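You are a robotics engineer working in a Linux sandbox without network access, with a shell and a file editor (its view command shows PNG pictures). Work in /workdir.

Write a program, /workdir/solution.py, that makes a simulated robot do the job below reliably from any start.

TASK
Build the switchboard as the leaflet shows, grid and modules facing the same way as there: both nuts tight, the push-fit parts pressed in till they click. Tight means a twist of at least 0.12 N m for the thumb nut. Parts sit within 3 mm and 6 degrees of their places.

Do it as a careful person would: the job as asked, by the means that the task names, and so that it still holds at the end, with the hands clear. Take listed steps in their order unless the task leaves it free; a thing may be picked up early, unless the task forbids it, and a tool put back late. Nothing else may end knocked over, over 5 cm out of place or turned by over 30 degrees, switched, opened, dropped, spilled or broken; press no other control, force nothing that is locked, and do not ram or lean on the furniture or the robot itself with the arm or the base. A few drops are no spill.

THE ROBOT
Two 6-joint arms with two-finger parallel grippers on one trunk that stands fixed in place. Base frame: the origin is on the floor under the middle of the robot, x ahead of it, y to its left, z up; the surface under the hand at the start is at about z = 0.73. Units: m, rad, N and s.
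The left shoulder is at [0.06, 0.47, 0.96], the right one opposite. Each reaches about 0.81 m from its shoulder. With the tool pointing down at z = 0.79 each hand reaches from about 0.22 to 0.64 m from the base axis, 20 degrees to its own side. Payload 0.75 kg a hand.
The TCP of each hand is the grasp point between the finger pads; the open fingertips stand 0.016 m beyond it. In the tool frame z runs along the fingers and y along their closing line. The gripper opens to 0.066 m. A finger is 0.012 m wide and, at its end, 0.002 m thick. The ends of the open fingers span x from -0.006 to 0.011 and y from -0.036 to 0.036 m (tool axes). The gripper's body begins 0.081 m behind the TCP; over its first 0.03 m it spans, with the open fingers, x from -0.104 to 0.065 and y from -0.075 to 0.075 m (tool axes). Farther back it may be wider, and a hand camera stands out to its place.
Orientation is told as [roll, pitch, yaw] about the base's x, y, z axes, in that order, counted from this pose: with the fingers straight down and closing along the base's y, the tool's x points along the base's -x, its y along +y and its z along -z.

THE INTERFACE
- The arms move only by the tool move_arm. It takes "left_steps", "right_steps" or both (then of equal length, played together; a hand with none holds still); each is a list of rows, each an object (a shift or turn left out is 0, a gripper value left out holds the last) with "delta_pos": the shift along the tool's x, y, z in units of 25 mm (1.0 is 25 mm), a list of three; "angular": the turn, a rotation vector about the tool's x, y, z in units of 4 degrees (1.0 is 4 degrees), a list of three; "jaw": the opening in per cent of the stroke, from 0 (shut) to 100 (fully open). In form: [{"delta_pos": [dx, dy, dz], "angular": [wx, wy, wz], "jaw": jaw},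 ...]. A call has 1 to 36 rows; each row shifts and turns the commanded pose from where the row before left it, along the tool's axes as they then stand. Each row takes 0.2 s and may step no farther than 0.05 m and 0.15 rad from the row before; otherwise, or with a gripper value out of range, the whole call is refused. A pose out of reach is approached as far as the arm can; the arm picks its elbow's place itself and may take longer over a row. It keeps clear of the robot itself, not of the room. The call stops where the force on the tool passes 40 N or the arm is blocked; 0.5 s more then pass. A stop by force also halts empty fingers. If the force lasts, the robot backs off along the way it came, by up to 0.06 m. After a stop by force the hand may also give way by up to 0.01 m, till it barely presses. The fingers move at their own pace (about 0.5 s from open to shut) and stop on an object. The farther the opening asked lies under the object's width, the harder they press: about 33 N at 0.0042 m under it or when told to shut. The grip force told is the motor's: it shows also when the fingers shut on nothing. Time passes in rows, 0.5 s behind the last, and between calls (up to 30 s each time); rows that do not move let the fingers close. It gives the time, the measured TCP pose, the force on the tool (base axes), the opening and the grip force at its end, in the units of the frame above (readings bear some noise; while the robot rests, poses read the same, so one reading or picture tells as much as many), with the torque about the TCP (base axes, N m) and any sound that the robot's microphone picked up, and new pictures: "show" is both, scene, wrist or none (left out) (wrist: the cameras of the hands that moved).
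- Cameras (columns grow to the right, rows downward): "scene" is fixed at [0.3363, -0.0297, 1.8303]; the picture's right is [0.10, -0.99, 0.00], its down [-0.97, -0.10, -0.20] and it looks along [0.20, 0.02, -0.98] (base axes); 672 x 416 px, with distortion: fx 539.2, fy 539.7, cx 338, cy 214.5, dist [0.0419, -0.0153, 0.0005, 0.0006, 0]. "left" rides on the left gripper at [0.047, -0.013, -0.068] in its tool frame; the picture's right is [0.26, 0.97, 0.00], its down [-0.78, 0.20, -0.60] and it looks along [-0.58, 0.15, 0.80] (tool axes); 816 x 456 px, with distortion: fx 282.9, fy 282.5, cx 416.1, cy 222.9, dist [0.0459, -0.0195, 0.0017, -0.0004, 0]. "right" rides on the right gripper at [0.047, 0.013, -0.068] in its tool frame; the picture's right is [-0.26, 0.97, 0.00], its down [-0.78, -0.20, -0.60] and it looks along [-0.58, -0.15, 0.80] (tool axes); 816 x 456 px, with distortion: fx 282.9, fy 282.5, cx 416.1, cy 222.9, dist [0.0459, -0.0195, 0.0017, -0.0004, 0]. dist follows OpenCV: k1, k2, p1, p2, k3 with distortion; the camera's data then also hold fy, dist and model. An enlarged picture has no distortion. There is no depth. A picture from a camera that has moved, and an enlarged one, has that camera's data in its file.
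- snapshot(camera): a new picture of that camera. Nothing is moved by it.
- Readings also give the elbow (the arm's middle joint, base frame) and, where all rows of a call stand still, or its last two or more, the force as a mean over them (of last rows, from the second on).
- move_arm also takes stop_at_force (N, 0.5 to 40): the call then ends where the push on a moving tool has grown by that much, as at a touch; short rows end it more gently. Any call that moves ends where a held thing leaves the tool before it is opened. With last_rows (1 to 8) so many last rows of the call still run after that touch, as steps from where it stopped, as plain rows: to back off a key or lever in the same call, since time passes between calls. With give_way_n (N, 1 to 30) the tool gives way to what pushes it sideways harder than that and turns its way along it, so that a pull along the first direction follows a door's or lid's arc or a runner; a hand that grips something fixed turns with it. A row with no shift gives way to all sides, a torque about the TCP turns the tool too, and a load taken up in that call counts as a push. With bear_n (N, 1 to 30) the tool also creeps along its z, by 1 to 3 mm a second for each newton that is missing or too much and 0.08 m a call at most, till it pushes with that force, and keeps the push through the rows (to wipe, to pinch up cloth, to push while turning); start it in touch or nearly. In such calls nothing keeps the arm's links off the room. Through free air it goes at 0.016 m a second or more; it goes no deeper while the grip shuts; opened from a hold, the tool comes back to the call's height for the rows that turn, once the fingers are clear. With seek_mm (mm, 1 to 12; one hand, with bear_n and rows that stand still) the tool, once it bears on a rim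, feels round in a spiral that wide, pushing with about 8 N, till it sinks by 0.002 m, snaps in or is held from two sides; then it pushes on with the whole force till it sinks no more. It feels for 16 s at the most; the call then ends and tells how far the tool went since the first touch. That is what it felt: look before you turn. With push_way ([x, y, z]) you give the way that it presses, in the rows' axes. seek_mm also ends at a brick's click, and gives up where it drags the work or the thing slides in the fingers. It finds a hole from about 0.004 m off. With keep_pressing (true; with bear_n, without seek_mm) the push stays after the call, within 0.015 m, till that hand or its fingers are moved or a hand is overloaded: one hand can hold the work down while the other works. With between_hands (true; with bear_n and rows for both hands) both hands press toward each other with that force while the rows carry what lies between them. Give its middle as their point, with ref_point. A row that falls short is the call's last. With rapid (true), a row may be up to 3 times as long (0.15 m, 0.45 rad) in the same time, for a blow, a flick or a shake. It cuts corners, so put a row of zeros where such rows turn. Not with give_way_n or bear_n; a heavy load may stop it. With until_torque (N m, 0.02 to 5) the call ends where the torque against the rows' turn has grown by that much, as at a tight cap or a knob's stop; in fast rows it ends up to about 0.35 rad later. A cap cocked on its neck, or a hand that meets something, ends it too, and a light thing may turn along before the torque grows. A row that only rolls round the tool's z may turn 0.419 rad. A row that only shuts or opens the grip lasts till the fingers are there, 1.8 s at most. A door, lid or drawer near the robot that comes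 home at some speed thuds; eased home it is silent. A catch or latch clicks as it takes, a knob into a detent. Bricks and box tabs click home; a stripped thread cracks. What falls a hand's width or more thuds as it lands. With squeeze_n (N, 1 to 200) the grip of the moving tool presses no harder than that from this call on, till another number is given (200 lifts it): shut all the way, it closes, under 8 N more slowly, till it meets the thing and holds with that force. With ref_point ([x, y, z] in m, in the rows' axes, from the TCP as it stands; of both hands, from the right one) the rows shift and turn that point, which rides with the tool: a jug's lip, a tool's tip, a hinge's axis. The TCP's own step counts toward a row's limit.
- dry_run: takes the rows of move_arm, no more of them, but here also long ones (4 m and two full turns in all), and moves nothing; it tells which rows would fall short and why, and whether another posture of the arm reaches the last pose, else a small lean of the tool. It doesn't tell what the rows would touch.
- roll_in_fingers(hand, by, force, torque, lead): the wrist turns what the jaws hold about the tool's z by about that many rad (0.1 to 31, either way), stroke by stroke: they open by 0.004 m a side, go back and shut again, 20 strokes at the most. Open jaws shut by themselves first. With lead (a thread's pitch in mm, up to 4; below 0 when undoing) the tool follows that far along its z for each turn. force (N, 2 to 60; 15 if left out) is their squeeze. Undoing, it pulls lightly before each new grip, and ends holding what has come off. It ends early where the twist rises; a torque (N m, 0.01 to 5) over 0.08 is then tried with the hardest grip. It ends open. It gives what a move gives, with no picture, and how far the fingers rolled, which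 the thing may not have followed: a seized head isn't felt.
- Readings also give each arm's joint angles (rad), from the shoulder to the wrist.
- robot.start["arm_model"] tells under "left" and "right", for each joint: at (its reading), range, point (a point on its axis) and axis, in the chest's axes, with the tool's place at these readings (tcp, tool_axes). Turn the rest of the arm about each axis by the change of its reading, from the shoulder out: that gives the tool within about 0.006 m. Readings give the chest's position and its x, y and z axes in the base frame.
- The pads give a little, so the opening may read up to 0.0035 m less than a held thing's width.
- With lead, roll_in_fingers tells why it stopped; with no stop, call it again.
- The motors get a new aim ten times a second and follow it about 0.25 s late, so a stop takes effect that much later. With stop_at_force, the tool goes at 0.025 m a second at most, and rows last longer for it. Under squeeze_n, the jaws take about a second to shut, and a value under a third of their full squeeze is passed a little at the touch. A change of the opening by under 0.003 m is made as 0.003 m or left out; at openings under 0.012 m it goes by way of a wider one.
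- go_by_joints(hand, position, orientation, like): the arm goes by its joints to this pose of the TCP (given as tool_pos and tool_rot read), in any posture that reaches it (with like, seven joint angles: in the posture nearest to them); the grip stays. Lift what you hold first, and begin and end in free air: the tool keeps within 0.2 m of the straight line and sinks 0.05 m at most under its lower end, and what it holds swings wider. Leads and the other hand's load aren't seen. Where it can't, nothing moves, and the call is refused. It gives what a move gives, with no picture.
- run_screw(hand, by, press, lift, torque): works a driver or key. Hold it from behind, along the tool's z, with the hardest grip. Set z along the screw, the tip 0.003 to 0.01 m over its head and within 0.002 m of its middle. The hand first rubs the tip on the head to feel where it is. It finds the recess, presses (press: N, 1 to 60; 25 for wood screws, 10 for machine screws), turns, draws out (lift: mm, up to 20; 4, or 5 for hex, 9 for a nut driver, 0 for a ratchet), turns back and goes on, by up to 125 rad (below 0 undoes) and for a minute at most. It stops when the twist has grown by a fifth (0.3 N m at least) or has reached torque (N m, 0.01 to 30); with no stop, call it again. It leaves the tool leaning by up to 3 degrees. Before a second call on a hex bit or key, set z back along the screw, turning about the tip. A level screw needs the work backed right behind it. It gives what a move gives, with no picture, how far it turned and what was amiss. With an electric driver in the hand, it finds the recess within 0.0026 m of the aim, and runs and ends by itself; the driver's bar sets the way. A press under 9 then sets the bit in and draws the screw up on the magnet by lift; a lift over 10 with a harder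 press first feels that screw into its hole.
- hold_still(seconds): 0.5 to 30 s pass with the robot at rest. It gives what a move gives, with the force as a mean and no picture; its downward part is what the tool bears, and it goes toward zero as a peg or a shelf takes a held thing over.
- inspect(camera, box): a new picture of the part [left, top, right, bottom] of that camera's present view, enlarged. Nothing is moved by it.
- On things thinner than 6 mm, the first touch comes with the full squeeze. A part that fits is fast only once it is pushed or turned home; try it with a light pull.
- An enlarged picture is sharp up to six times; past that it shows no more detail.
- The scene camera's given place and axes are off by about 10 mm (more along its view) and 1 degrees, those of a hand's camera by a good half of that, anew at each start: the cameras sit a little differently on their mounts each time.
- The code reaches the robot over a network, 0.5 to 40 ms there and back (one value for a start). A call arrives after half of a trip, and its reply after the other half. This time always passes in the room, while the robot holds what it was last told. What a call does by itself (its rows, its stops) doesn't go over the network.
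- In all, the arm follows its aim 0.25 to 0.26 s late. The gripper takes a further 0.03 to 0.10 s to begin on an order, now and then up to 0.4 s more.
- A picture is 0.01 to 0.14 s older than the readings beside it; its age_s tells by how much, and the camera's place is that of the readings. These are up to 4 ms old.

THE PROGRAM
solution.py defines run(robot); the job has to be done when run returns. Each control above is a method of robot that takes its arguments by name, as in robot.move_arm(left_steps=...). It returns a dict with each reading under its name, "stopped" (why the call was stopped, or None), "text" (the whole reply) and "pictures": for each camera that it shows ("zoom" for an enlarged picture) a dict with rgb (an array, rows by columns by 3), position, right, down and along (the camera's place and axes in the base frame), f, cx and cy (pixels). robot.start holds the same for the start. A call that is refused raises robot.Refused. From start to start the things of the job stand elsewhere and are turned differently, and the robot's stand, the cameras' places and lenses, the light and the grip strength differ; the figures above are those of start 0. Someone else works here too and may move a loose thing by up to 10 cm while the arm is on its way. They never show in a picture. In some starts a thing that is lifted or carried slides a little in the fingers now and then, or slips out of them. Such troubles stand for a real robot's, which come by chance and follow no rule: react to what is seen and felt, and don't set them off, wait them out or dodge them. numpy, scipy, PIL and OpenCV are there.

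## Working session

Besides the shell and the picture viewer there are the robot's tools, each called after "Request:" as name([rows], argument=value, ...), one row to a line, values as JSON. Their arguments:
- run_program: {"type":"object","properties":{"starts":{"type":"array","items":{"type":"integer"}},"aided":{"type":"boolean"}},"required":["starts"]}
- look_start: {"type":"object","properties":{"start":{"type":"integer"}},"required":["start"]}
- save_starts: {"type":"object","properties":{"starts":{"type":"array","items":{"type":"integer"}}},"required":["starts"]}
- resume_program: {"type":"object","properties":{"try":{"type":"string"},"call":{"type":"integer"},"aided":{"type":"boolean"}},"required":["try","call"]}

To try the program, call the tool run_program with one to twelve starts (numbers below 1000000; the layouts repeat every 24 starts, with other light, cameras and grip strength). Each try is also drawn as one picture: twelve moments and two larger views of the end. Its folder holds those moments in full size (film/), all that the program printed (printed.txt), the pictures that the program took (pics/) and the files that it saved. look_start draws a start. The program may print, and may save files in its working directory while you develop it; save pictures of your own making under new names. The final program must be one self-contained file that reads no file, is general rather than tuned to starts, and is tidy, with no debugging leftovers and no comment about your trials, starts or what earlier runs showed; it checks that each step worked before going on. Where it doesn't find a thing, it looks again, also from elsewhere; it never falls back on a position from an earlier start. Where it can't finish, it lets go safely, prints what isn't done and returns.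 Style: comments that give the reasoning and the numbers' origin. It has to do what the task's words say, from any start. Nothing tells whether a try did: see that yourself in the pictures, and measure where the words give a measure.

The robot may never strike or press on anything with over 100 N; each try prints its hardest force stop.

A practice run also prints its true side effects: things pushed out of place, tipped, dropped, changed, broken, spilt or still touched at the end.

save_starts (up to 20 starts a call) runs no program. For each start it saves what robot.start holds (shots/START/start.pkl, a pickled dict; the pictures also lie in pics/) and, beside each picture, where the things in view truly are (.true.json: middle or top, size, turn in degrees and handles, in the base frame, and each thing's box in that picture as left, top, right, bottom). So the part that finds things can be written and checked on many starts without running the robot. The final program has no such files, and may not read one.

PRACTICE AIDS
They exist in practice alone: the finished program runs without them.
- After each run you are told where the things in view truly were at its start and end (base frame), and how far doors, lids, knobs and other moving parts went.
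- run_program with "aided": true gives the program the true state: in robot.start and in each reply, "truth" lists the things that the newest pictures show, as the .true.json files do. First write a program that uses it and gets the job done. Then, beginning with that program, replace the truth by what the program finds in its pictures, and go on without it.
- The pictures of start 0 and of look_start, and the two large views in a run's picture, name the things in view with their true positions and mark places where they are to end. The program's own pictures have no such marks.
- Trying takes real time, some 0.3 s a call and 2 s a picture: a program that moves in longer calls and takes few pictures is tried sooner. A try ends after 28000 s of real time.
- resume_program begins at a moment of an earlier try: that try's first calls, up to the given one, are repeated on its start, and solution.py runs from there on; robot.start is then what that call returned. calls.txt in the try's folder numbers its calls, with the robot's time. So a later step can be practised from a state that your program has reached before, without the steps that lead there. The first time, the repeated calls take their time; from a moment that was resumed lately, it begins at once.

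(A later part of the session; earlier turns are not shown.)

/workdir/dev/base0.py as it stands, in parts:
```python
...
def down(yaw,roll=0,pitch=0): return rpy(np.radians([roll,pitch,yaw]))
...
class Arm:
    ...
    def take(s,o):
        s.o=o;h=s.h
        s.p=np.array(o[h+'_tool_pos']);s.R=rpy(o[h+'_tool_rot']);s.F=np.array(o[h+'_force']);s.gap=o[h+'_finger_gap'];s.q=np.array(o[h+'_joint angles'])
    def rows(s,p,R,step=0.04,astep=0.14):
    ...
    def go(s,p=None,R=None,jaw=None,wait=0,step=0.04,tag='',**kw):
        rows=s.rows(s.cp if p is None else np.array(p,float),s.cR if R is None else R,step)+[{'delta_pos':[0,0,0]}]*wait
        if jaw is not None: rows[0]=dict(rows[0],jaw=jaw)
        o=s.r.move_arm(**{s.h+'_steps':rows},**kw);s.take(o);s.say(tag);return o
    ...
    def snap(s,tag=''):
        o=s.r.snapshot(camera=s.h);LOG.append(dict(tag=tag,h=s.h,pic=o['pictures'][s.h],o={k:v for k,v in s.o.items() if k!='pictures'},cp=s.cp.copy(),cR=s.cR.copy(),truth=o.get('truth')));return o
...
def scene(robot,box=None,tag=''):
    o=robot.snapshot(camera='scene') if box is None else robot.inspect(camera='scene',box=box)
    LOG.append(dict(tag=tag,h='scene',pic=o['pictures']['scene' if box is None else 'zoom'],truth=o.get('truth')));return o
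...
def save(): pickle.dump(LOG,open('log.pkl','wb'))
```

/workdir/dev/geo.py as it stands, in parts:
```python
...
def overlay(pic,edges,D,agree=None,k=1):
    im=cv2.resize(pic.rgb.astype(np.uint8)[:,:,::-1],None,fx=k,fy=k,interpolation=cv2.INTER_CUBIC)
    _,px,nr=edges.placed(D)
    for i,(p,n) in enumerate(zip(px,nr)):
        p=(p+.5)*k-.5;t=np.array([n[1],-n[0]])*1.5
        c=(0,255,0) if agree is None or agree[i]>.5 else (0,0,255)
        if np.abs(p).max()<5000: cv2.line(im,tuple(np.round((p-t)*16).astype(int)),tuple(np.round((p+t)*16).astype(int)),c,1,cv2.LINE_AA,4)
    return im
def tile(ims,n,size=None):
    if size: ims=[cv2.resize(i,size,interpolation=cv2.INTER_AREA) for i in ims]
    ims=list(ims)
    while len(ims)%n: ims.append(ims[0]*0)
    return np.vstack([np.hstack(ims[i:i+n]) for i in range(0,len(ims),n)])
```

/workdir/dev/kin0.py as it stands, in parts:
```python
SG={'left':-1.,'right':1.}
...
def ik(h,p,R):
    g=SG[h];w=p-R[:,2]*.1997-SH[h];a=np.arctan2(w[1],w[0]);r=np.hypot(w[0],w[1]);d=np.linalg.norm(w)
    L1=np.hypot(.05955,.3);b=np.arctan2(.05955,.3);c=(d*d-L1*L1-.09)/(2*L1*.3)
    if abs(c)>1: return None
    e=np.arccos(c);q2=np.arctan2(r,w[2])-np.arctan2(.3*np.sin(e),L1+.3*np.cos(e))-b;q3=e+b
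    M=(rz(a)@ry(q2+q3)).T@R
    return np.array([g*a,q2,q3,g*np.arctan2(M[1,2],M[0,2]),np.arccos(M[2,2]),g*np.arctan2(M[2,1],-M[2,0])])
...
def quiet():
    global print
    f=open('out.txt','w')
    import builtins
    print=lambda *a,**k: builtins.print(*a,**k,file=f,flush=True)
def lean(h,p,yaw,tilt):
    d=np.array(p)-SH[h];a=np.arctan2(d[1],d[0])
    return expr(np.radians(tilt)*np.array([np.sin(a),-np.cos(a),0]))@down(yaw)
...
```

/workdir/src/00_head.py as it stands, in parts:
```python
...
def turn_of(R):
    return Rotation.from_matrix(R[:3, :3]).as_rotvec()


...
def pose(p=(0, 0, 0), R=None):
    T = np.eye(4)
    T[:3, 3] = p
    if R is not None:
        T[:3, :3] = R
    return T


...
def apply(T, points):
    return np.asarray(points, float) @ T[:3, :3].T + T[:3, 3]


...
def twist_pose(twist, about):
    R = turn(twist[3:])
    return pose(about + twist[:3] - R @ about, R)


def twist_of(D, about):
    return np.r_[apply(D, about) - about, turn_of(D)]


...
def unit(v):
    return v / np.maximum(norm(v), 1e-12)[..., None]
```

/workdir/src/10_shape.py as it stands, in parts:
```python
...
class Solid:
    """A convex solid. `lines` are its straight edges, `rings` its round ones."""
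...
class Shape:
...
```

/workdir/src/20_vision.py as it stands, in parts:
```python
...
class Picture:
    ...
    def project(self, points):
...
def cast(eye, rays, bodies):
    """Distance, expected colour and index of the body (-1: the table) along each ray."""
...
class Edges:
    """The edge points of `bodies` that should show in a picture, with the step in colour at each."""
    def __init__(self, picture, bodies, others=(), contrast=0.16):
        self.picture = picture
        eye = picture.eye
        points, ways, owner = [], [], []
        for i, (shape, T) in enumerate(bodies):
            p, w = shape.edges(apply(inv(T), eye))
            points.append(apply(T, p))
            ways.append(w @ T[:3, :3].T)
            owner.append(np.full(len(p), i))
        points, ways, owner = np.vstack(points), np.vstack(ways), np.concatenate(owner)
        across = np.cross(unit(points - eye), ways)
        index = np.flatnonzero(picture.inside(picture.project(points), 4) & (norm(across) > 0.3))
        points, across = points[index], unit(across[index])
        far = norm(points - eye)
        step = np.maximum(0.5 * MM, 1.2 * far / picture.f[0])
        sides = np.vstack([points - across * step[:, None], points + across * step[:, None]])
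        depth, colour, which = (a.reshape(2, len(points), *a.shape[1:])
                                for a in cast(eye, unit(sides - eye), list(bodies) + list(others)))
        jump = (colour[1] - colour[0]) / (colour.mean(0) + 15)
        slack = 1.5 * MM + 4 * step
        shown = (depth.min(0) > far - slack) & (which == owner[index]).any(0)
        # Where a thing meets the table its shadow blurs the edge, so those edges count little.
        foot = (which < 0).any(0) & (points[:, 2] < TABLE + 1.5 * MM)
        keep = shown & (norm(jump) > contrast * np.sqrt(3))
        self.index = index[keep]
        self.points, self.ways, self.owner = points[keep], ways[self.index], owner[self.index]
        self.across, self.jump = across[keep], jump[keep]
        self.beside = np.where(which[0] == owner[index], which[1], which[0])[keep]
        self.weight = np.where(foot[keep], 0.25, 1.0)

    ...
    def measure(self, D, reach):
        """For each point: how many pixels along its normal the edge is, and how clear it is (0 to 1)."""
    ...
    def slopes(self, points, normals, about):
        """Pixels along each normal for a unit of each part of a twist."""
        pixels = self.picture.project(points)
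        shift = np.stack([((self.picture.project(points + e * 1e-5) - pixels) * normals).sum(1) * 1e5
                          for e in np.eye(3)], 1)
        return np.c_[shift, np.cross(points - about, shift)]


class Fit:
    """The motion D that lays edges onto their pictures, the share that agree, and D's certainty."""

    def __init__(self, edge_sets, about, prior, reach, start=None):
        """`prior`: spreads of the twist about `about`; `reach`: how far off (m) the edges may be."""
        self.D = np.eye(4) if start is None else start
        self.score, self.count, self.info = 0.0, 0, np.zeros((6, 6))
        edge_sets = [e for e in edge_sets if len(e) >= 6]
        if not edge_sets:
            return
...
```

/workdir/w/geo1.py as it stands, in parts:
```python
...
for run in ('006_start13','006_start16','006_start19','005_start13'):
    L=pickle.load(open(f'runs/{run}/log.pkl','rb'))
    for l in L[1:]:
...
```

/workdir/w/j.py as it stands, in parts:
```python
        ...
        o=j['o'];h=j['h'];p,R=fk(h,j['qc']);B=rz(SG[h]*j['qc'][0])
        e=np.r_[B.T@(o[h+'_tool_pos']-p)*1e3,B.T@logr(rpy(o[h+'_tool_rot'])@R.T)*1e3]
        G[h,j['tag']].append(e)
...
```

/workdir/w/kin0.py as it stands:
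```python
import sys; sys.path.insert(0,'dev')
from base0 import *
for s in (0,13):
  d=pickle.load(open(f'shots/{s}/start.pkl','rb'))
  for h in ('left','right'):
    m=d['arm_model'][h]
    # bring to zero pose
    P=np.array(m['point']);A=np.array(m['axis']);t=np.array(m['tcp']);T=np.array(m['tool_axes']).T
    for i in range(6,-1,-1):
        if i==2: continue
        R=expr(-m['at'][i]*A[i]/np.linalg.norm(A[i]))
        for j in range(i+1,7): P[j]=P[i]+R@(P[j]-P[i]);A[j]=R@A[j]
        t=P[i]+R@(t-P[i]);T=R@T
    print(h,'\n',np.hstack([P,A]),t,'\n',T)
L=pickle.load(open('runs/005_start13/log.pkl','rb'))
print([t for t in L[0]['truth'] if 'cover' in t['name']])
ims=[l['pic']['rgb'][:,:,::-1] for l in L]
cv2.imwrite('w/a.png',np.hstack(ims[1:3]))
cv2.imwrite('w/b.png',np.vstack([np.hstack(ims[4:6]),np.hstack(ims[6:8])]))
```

View /workdir/w/a.png

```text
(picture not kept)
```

```bash
cd /workdir
cat dev/base0.py dev/kin0.py - > solution.py <<'E'
def run(robot):
    quiet()
    L=Arm(robot,'left');R=Arm(robot,'right')
    rng=np.random.default_rng(int(robot.start['left_tool_pos'][0]*1e4))
    R.go([.35,-.5,.92],down(0));L.go([.35,.5,.92],down(0))
    o=scene(robot)
    for A in (L,R):
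        A.go([.35,-SG[A.h]*.5,.85],down(0))
        for j in (100,68,36,18,0):
            A.go(jaw=j,wait=2);A.snap('jaw')
        A.go([.35,-SG[A.h]*.45,.92],jaw=100)
        n=0
        while n<24:
            p=np.array([rng.uniform(.3,.62),-SG[A.h]*rng.uniform(-.03,.33),rng.uniform(.81,.9)])
            Rm=lean(A.h,p,SG[A.h]*rng.uniform(-20,120) if n<18 else SG[A.h]*rng.uniform(-100,-20),rng.uniform(-5,25))
            q=ik(A.h,p,Rm)
            if q is None or q[2]<.55 or q[1]>1.15 or abs(q[5])>2.9 or (p[0]<.4 and n>=18): continue
            n+=1
            if n%2:
                A.go(p+[0,0,.04],Rm)
                A.go(p,Rm,wait=1);A.snap('down')
            else:
                A.go(p,Rm,wait=1);A.snap('direct')
        A.go([.35,-SG[A.h]*.5,.92],down(0))
    L.go([.3,.07,.86],down(0),jaw=60);R.go([.3,-.12,.9],down(90,pitch=-45),wait=2);R.snap('side');L.snap('own')
    L.go([.3,.07,.86],down(-90),wait=2);R.go();R.snap('side')
    save()
E
```

```text
(no output)
```

Request:
run_program(starts=[0,8], aided=true)

```text
start 0: the program ran to its end; ended at 169 s after 156 calls; force stops 0; side effects: none; picture: runs/009_start0/film.png
truly, at the start (base frame, m): switchboard case middle [0.618, -0.027, 0.755], turned -86.0 degrees; module grid middle [0.72, 0.209, 0.737], turned -91.0 degrees; red terminal bar middle [0.621, 0.185, 0.738], turned -91.0 degrees; black terminal bar middle [0.507, -0.08, 0.738], turned -78.0 degrees; thumb nut middle [0.452, -0.103, 0.735], turned -54.0 degrees; thumb nut middle [0.414, -0.075, 0.735], turned -117.0 degrees; pilot module middle [0.586, -0.262, 0.746], turned -91.0 degrees; switch module middle [0.495, 0.268, 0.747], turned -85.0 degrees; switch module middle [0.601, 0.3, 0.747],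 turned -117.0 degrees; fan regulator middle [0.57, -0.196, 0.749], turned -95.0 degrees; fuse module middle [0.575, -0.311, 0.746], turned -105.0 degrees; switch module middle [0.575, 0.25, 0.747], turned -89.0 degrees; outlet module middle [0.412, 0.257, 0.745], turned -94.0 degrees; outlet module middle [0.497, 0.189, 0.745], turned -114.0 degrees; switch module middle [0.496, 0.121, 0.747], turned -99.0 degrees; regulator knob middle [0.357, -0.144, 0.737], turned -107.0 degrees
truly, at the end (base frame, m): switchboard case middle [0.618, -0.027, 0.755], turned -86.0 degrees; module grid middle [0.72, 0.209, 0.737], turned -91.0 degrees; red terminal bar middle [0.621, 0.185, 0.738], turned -91.0 degrees; black terminal bar middle [0.507, -0.08, 0.738], turned -78.0 degrees; thumb nut middle [0.452, -0.103, 0.735], turned -54.0 degrees; thumb nut middle [0.414, -0.075, 0.735], turned -117.0 degrees; pilot module middle [0.586, -0.262, 0.746], turned -91.0 degrees; switch module middle [0.495, 0.268, 0.747], turned -85.0 degrees; switch module middle [0.601, 0.3, 0.747], turned -117.0 degrees; fan regulator middle [0.57, -0.196, 0.749], turned -95.0 degrees; fuse module middle [0.575, -0.311, 0.746], turned -105.0 degrees; switch module middle [0.575, 0.25, 0.747], turned -89.0 degrees; outlet module middle [0.412, 0.257, 0.745], turned -94.0 degrees; outlet module middle [0.497, 0.189, 0.745], turned -114.0 degrees; switch module middle [0.496, 0.121, 0.747], turned -99.0 degrees; regulator knob middle [0.357, -0.144, 0.737], turned -107.0 degrees

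start 8: the program ran to its end; ended at 168 s after 156 calls; force stops 0; side effects: none; picture: runs/009_start8/film.png
truly, at the start (base frame, m): switchboard case middle [0.635, -0.024, 0.755], turned -88.0 degrees; module grid middle [0.711, 0.201, 0.737], turned -93.0 degrees; red terminal bar middle [0.497, 0.119, 0.738], turned -78.0 degrees; black terminal bar middle [0.469, 0.04, 0.738], turned -94.0 degrees; thumb nut middle [0.508, -0.02, 0.735], turned -51.0 degrees; thumb nut middle [0.408, -0.165, 0.735], turned -59.0 degrees; pilot module middle [0.554, -0.248, 0.746], turned -76.0 degrees; switch module middle [0.67, 0.356, 0.747], turned -112.0 degrees; switch module middle [0.47, 0.249, 0.747], turned -94.0 degrees; fan regulator middle [0.554, -0.187, 0.749], turned -74.0 degrees; fuse module middle [0.519, -0.334, 0.746], turned -87.0 degrees; switch module middle [0.561, 0.204, 0.747], turned -75.0 degrees; outlet module middle [0.494, 0.313, 0.745], turned -75.0 degrees; outlet module middle [0.366, 0.116, 0.745], turned -80.0 degrees; switch module middle [0.564, 0.132, 0.747], turned -76.0 degrees; regulator knob middle [0.396, -0.229, 0.737], turned -98.0 degrees
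truly, at the end (base frame, m): switchboard case middle [0.635, -0.024, 0.755], turned -88.0 degrees; module grid middle [0.711, 0.201, 0.737], turned -93.0 degrees; red terminal bar middle [0.497, 0.119, 0.738], turned -78.0 degrees; black terminal bar middle [0.469, 0.04, 0.738], turned -94.0 degrees; thumb nut middle [0.508, -0.02, 0.735], turned -51.0 degrees; thumb nut middle [0.408, -0.165, 0.735], turned -59.0 degrees; pilot module middle [0.554, -0.248, 0.746], turned -76.0 degrees; switch module middle [0.67, 0.356, 0.747], turned -112.0 degrees; switch module middle [0.47, 0.249, 0.747], turned -94.0 degrees; fan regulator middle [0.554, -0.187, 0.749], turned -74.0 degrees; fuse module middle [0.519, -0.334, 0.746], turned -87.0 degrees; switch module middle [0.561, 0.204, 0.747], turned -75.0 degrees; outlet module middle [0.494, 0.313, 0.745], turned -75.0 degrees; outlet module middle [0.366, 0.116, 0.745], turned -80.0 degrees; switch module middle [0.564, 0.132, 0.747], turned -76.0 degrees; regulator knob middle [0.396, -0.229, 0.737], turned -98.0 degrees
```

```bash
cd /workdir; ls runs; cat > w/lib.py <<'E'
import pickle,time,copy,sys,glob,json
exec(''.join(open(f).read() for f in ['src/00_head.py','src/10_shape.py','src/20_vision.py','dev/geo.py']))
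np.set_printoptions(precision=2,suppress=True,linewidth=200)
E
python3 - <<'E'
exec(open('w/lib.py').read())
L=pickle.load(open(sorted(glob.glob('runs/*_start8/log.pkl'))[-1],'rb'))
ims=[l['pic']['rgb'][::-1,::-1,::-1] for l in L if l['tag']=='side']+[l['pic']['rgb'][:,:,::-1] for l in L if l['tag']=='jaw'][0:3:2]
ims=[(255*(i/255.)**.55).astype(np.uint8) for i in ims]
cv2.imwrite('w/a.png',tile(ims,2))
E
```

```text
002_start1
004_start5
005_start13
006_start13
006_start16
006_start19
007_start13
008_start3
009_start0
009_start8
```

View /workdir/w/a.png

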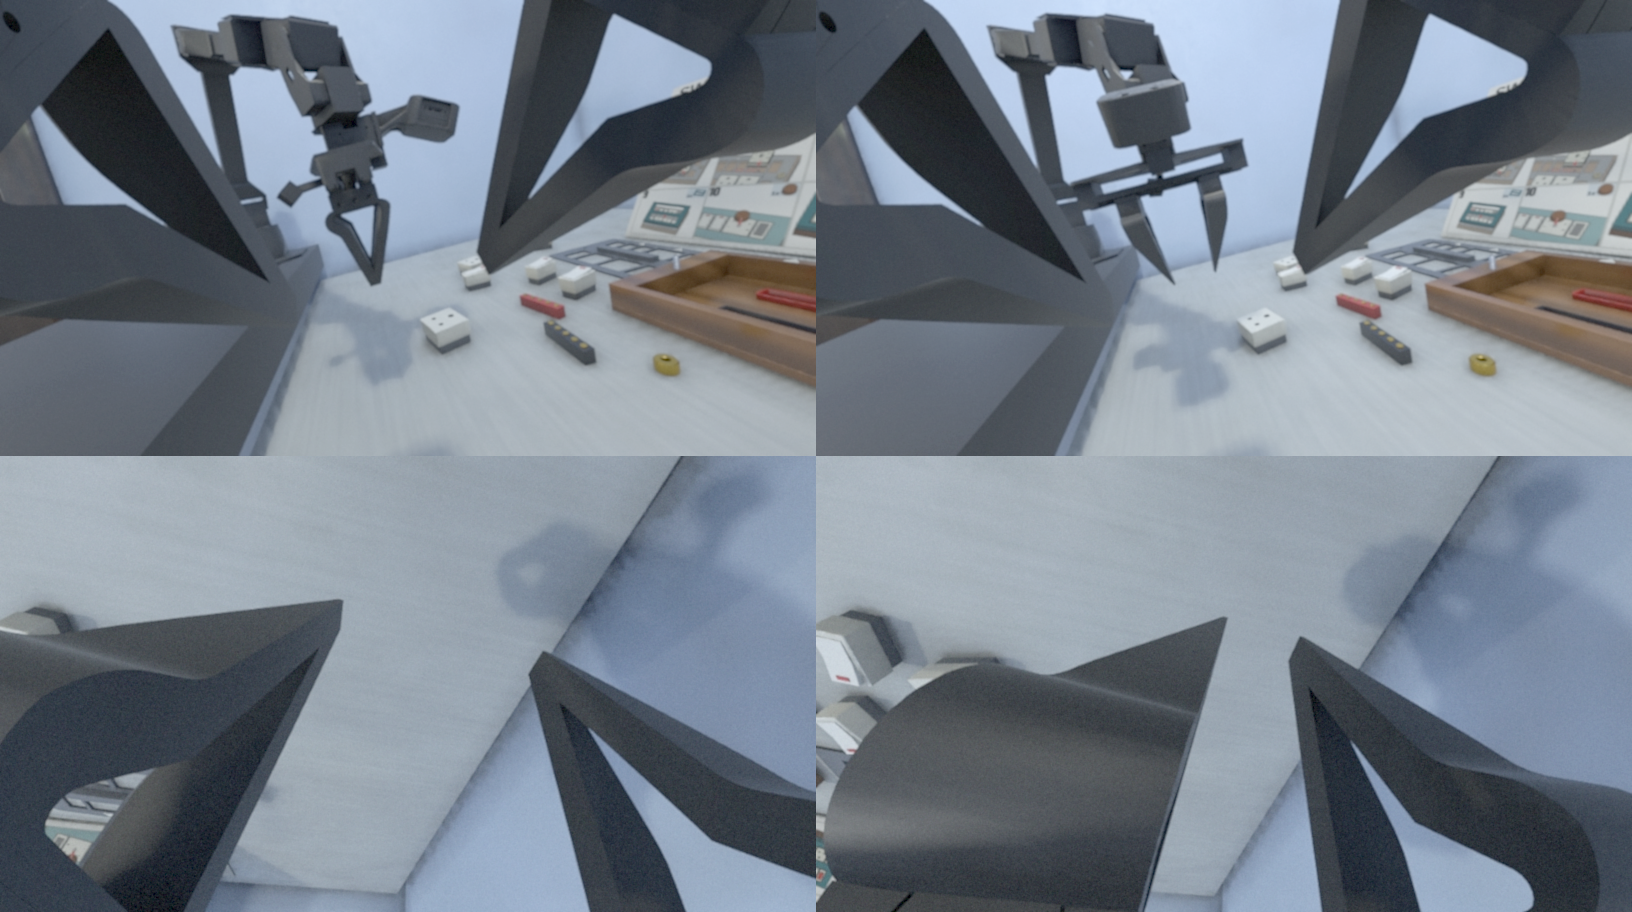

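```bash
cd /workdir && cat > w/fing.py <<'E'
exec(open('w/lib.py').read())
R0=np.diag([-1.,1,-1])
def toolT(o,h): return pose(o[h+'_tool_pos'],Rotation.from_euler('xyz',o[h+'_tool_rot']).as_matrix()@R0)
F0=dict(zt=16,xa=-4.5,xb=4,t=1.5,xc=-9,xd=24,t2=16,t3=16,y0=0.,ha=-1,hz=0,hb=-5,hc=15)
def fingers(gap,p):
    class A: pass
    a=A();a.__dict__.update(p);s=[]
    for g in (-1,1):
        Y=lambda v:g*(gap*500+a.y0+v)
        tip=[(a.xa,Y(0),a.zt),(a.xb,Y(0),a.zt),(a.xb,Y(a.t),a.zt),(a.xa,Y(a.t),a.zt)]
        root=[(a.xc,Y(0),-30),(a.xd,Y(0),-30),(a.xd,Y(a.t2),-30),(a.xc,Y(a.t2),-30)]
        s.append(Solid(tip+root,(40,42,48),list(zip(tip,root))[:3]+[(tip[0],tip[1])]))
    return Shape(s,1.5)
if __name__=='__main__':
  V=[]
  for run in ('009_start0','009_start8','005_start13'):
    for l in pickle.load(open(f'runs/{run}/log.pkl','rb')):
        if l['tag'] in('jaw','low','j60','j20') and l['o'][l['h']+'_finger_gap']>.02: V.append(dict(c=(int(run.split('start')[1]),l['h']),pic=Picture(l['pic']),T=toolT(l['o'],l['h']),gap=l['o'][l['h']+'_finger_gap']))
  for s in range(24):
    d=pickle.load(open(f'shots/{s}/start.pkl','rb'))
    for h in ('left','right'): V.append(dict(c=(s,h),pic=Picture(d['pictures'][h]),T=toolT(d,h),gap=d[h+'_finger_gap']))
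  for h in ('left','right'):
    M=np.array([inv(v['T'])@v['pic'].T for v in V if v['c'][1]==h]);print(h,M.mean(0)[:3,3]*1e3,M.std(0)[:3,3]*1e3,np.degrees(turn_of(M.mean(0))))
  P=dict(F0);X={}
  def init():
    for v in V:
        if v['gap']<.06 or v['c'] in X: continue
        s=fingers(v['gap'],P);best=None
        e=Edges(v['pic'],[(s,v['T'])],contrast=.4)
        for d in itertools.product((-.004,.004),repeat=3):
            f=Fit([e],v['pic'].eye,[.005]*3+[.005]*3,.005,pose(d))
            if best is None or f.score>best.score: best=f
        X[v['c']]=inv(v['T'])@best.D@v['T']
  for rep in range(2):
    X.clear();init()
    keys=list(P);cs=list(X);N=len(keys)+6*len(cs)
    for reach in ((20,14,10,7,5,4) if rep==0 else (7,5,4,3,3)):
        H=np.zeros((N,N));g=np.zeros(N);cache={}
        for v in V:
            k=round(v['gap'],4)
            if k not in cache: cache[k]=fingers(k,P),[fingers(k,dict(P,**{a:P[a]+1e-4})) for a in keys]
            s,ds=cache[k];T=v['T']@X[v['c']];e=Edges(v['pic'],[(s,T)],contrast=.4)
            pts,nr,off,clear=e.measure(np.eye(4),reach);Jp=e.slopes(pts,nr,v['pic'].eye)
            R=v['T'][:3,:3]
            J=np.hstack([(((d.points-s.points)[e.index]@T[:3,:3].T)*Jp[:,:3]).sum(1,keepdims=True)/1e-4 if len(d.points)==len(s.points) else Jp[:,:1]*0 for d in ds]+[Jp[:,:3]@R,Jp[:,3:]@R])
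            i=len(keys)+6*cs.index(v['c']);cols=list(range(len(keys)))+list(range(i,i+6))
            w=clear/(1+(off/(reach/3))**2)**2/.5**2/6
            H[np.ix_(cols,cols)]+=J.T@(J*w[:,None]);g[cols]+=J.T@(w*off);v['e']=e;v['agree']=clear*(abs(off)<1)
        for c in cs:
            i=len(keys)+6*cs.index(c);r=range(i,i+6);sg=np.array([.003]*3+[.006]*3);H[r,r]+=1/sg**2;g[r]-=twist_of(X[c],np.array([.047,0,-.068]))/sg**2
        for i,a in enumerate(keys): H[i,i]+=.04
        x=np.linalg.solve(H,g)
        for i,a in enumerate(keys): P[a]+=x[i]
        for j,c in enumerate(cs): X[c]=twist_pose(x[len(keys)+6*j:][:6],np.array([.047,.013*(1 if c[1]=='right' else -1),-.068]))@X[c]
    print(' '.join('%s=%.2f'%kv for kv in P.items()))
  print(np.round([v['agree'].mean() for v in V],2))
  A=np.array([twist_of(X[c],np.array([.047,0,-.068])) for c in cs])*[1e3,1e3,1e3,57,57,57];print(A[:8],A.mean(0),A.std(0))
  print(np.sqrt(np.diag(np.linalg.inv(H)))[len(keys):][:6]*[1e3,1e3,1e3,57,57,57])
  cv2.imwrite('w/a.png',tile([overlay(v['pic'],v['e'],np.eye(4),v['agree']) for v in V[6:10]],2,(734,410)))
  pickle.dump((P,X),open('w/F.pkl','wb'))
E
python3 w/fing.py
```

```text
left [ 47.78 -12.53 -68.  ] [0.84 0.27 0.74] [-31.18 -23.98  72.42]
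right [ 47.45  12.94 -67.48] [0.15 0.14 0.17] [-25.7  -33.37 100.79]
zt=11.40 xa=-4.98 xb=11.94 t=-22.31 xc=-12.71 xd=27.35 t2=12.25 t3=16.00 y0=-3.95 ha=-1.00 hz=0.00 hb=-5.00 hc=15.00
zt=5.08 xa=-4.85 xb=16.16 t=-31.49 xc=-10.10 xd=28.00 t2=-0.75 t3=16.00 y0=-15.93 ha=-1.00 hz=0.00 hb=-5.00 hc=15.00
[0.83 0.   0.   0.29 0.   0.   0.05 0.   0.   0.17 0.   0.   0.   0.   0.85 0.   0.07 0.   0.08 0.09 0.   0.   0.07 0.   0.   0.06 0.6  0.   0.27 0.8  0.02 0.17 0.16 0.02 0.2  0.   0.05 0.03 0.6
 0.2  0.   0.11 0.14 0.07 0.   0.06 0.02 0.6  0.   0.   0.03 0.   0.2  0.08 0.   0.2  0.6  0.   0.14 0.6  0.   0.23]
[[-1.85 -0.4  -0.58 -0.01  0.02  0.01]
 [ 1.95 -0.34  0.04  0.    0.02  0.01]
 [-1.04 -0.38 -0.26  0.   -0.01  0.01]
 [ 0.91 -0.42  0.3   0.    0.01  0.01]
 [-0.58 -0.21 -0.2   0.   -0.01  0.01]
 [ 4.03 -0.39  1.58 -0.    0.03  0.02]
 [ 0.02  0.31 -0.01 -0.    0.   -0.  ]
 [ 4.79  0.02  1.71  0.01  0.06 -0.02]] [ 0.02  0.08 -0.01  0.    0.   -0.  ] [2.26 0.73 0.81 0.01 0.03 0.02]
[1.35 2.8  2.8  0.34 0.33 0.34]
```

View /workdir/w/a.png

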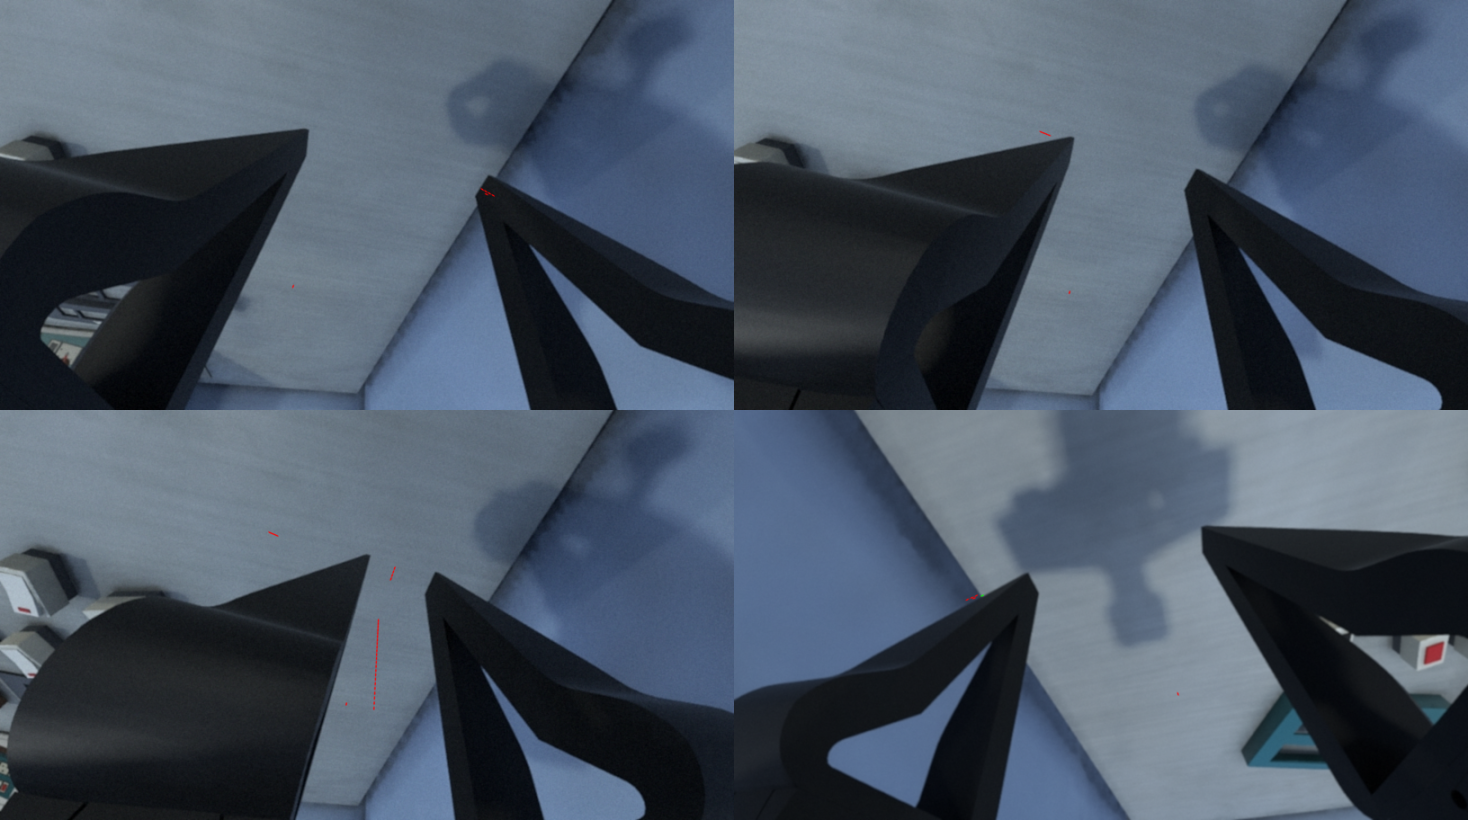

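```bash
cd /workdir && python3 - <<'E'
s=open('src/20_vision.py').read()
a=s.index("        sides = np.vstack([points - across");b=s.index("        # Where a thing meets")
s=s[:a]+'''        targets = np.vstack([points + k * across * step[:, None] for k in (-1, 1, 0)])
        depth, colour, which = (a.reshape(3, len(points), *a.shape[1:])
                                for a in cast(eye, unit(targets - eye), list(bodies) + list(others)))
        own = which[:2] == owner[index]
        shown = (depth[2] > far - 1.5 * MM) & own.any(0) & (own | (depth[:2] > far - 4 * MM)).all(0)
        colour, which = colour[:2], which[:2]
        jump = (colour[1] - colour[0]) / (colour.mean(0) + 15)
'''+s[b:]
open('src/20_vision.py','w').write(s)
E
cat > w/tri.py <<'E'
__name__='x'
exec(open('w/fing.py').read())
from scipy.optimize import least_squares
def tri(l,pts):
    pic=Picture(l['pic']);T=toolT(l['o'],l['h']);print(l['tag'],l['o'][l['h']+'_finger_gap'],(inv(T)@pic.T)[:3,3]*1e3)
    for n,(a,b) in pts.items():
        r=least_squares(lambda x:np.r_[pic.project(apply(T,[x[0],x[1]-.033,x[2]]))-a,pic.project(apply(T,[x[0],x[1]+.033,x[2]]))-b],np.zeros(3));print(n,r.x*1e3,r.fun)
L=pickle.load(open('runs/005_start13/log.pkl','rb'))
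tri([l for l in L if l['tag']=='low'][0],dict(near=((332,145),(523,193)),far=((331,170),(512,213)),apex=((308,190),(538,238)),knee=((205,208),(678,305)),inknee=((172,282),(640,352))))
L=pickle.load(open('runs/009_start8/log.pkl','rb'))
tri([l for l in L if l['tag']=='jaw'][0],dict(near=((342,145),(543,195)),far=((341,173),(529,218)),apex=((319,192),(560,247)),knee=((205,222),(750,329)),inknee=((180,305),(712,383))))
E
python3 w/tri.py
```

```text
low 0.0659 [ 47.64 -12.33 -68.08]
near [ 8.26  3.86 18.02] [-0.13  0.53  0.14 -0.59]
far [-0.66  4.2  18.32] [-0.11  0.48  0.12 -0.54]
apex [ 4.75  3.18 -3.58] [ 0.23 -1.07 -0.27  1.21]
knee [ 23.36   1.85 -40.35] [-0.25  1.29  0.34 -1.67]
inknee [ 14.85  -0.81 -44.25] [ 0.34 -2.26 -0.5   2.91]
jaw 0.066 [ 47.71 -12.25 -67.99]
near [11.48  7.87 13.03] [-0.08  0.33  0.09 -0.37]
far [ 1.67  8.38 13.72] [-0.19  0.8   0.2  -0.89]
apex [ 7.3   7.06 -8.07] [-0.26  1.18  0.29 -1.35]
knee [ 26.59   5.48 -45.81] [-0.2   1.12  0.29 -1.52]
inknee [ 18.46   4.01 -49.45] [ 0.08 -0.6  -0.12  0.82]
```

```bash
cd /workdir && sed -i 's/^F0=.*/F0=dict(zt=16,xa=-4,xb=5,t=1.5,xc=-9,xd=17,t2=13,y0=0.)/; s/itertools.product((-.004,.004),repeat=3)/itertools.product((-.006,0,.006),repeat=3)/; s/f=Fit(\[e\],v\[.pic.\].eye,\[.005\]\*3+\[.005\]\*3,.005,pose(d))/f=Fit([e],v["pic"].eye,[.005]*3+[.005]*3,.0012,pose(d))/' w/fing.py && time python3 w/fing.py
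```

```text
left [ 47.78 -12.53 -68.  ] [0.84 0.27 0.74] [-31.18 -23.98  72.42]
right [ 47.45  12.94 -67.48] [0.15 0.14 0.17] [-25.7  -33.37 100.79]
zt=20.74 xa=-3.81 xb=7.37 t=-1.42 xc=-14.00 xd=18.46 t2=17.93 y0=2.51
zt=20.71 xa=-3.82 xb=7.57 t=-1.67 xc=-14.35 xd=18.39 t2=18.49 y0=2.65
[0.69 0.9  0.79 0.96 0.9  0.85 0.97 0.96 0.86 0.86 0.95 0.9  0.87 0.94 0.86 0.95 0.96 0.97 0.91 0.95 0.94 0.96 0.96 0.93 0.93 0.93 0.85 0.97 0.21 0.9  0.62 0.9  0.89 0.92 0.96 0.97 0.91 0.99 0.93
 0.95 0.61 0.99 0.97 0.91 0.87 0.91 0.97 0.95 0.96 0.9  0.94 0.95 0.95 0.94 0.94 0.95 0.96 0.86 0.97 0.97 0.93 0.96]
[[-3.32 -1.45 -2.24  0.2   0.31 -0.17]
 [ 6.33  5.64 -7.62  0.09  0.44  0.28]
 [ 1.78  6.77 -2.84 -0.37  0.41 -0.09]
 [ 0.98  3.53  3.47  0.06  0.35 -0.6 ]
 [-0.46  3.08  2.76 -0.1  -0.13 -0.15]
 [ 2.63 -1.57  2.72 -0.02  0.8   0.02]
 [ 5.88 -1.37 -5.66  0.08  0.54  0.34]
 [-0.05  0.4   0.6  -0.01 -0.54 -0.42]] [ 0.01  0.25 -0.01  0.03 -0.   -0.06] [4.17 3.67 4.65 0.17 0.35 0.34]
[0.44 0.26 0.5  0.16 0.11 0.1 ]
real	0m24.664s
user	0m23.586s
sys	0m1.335s
```

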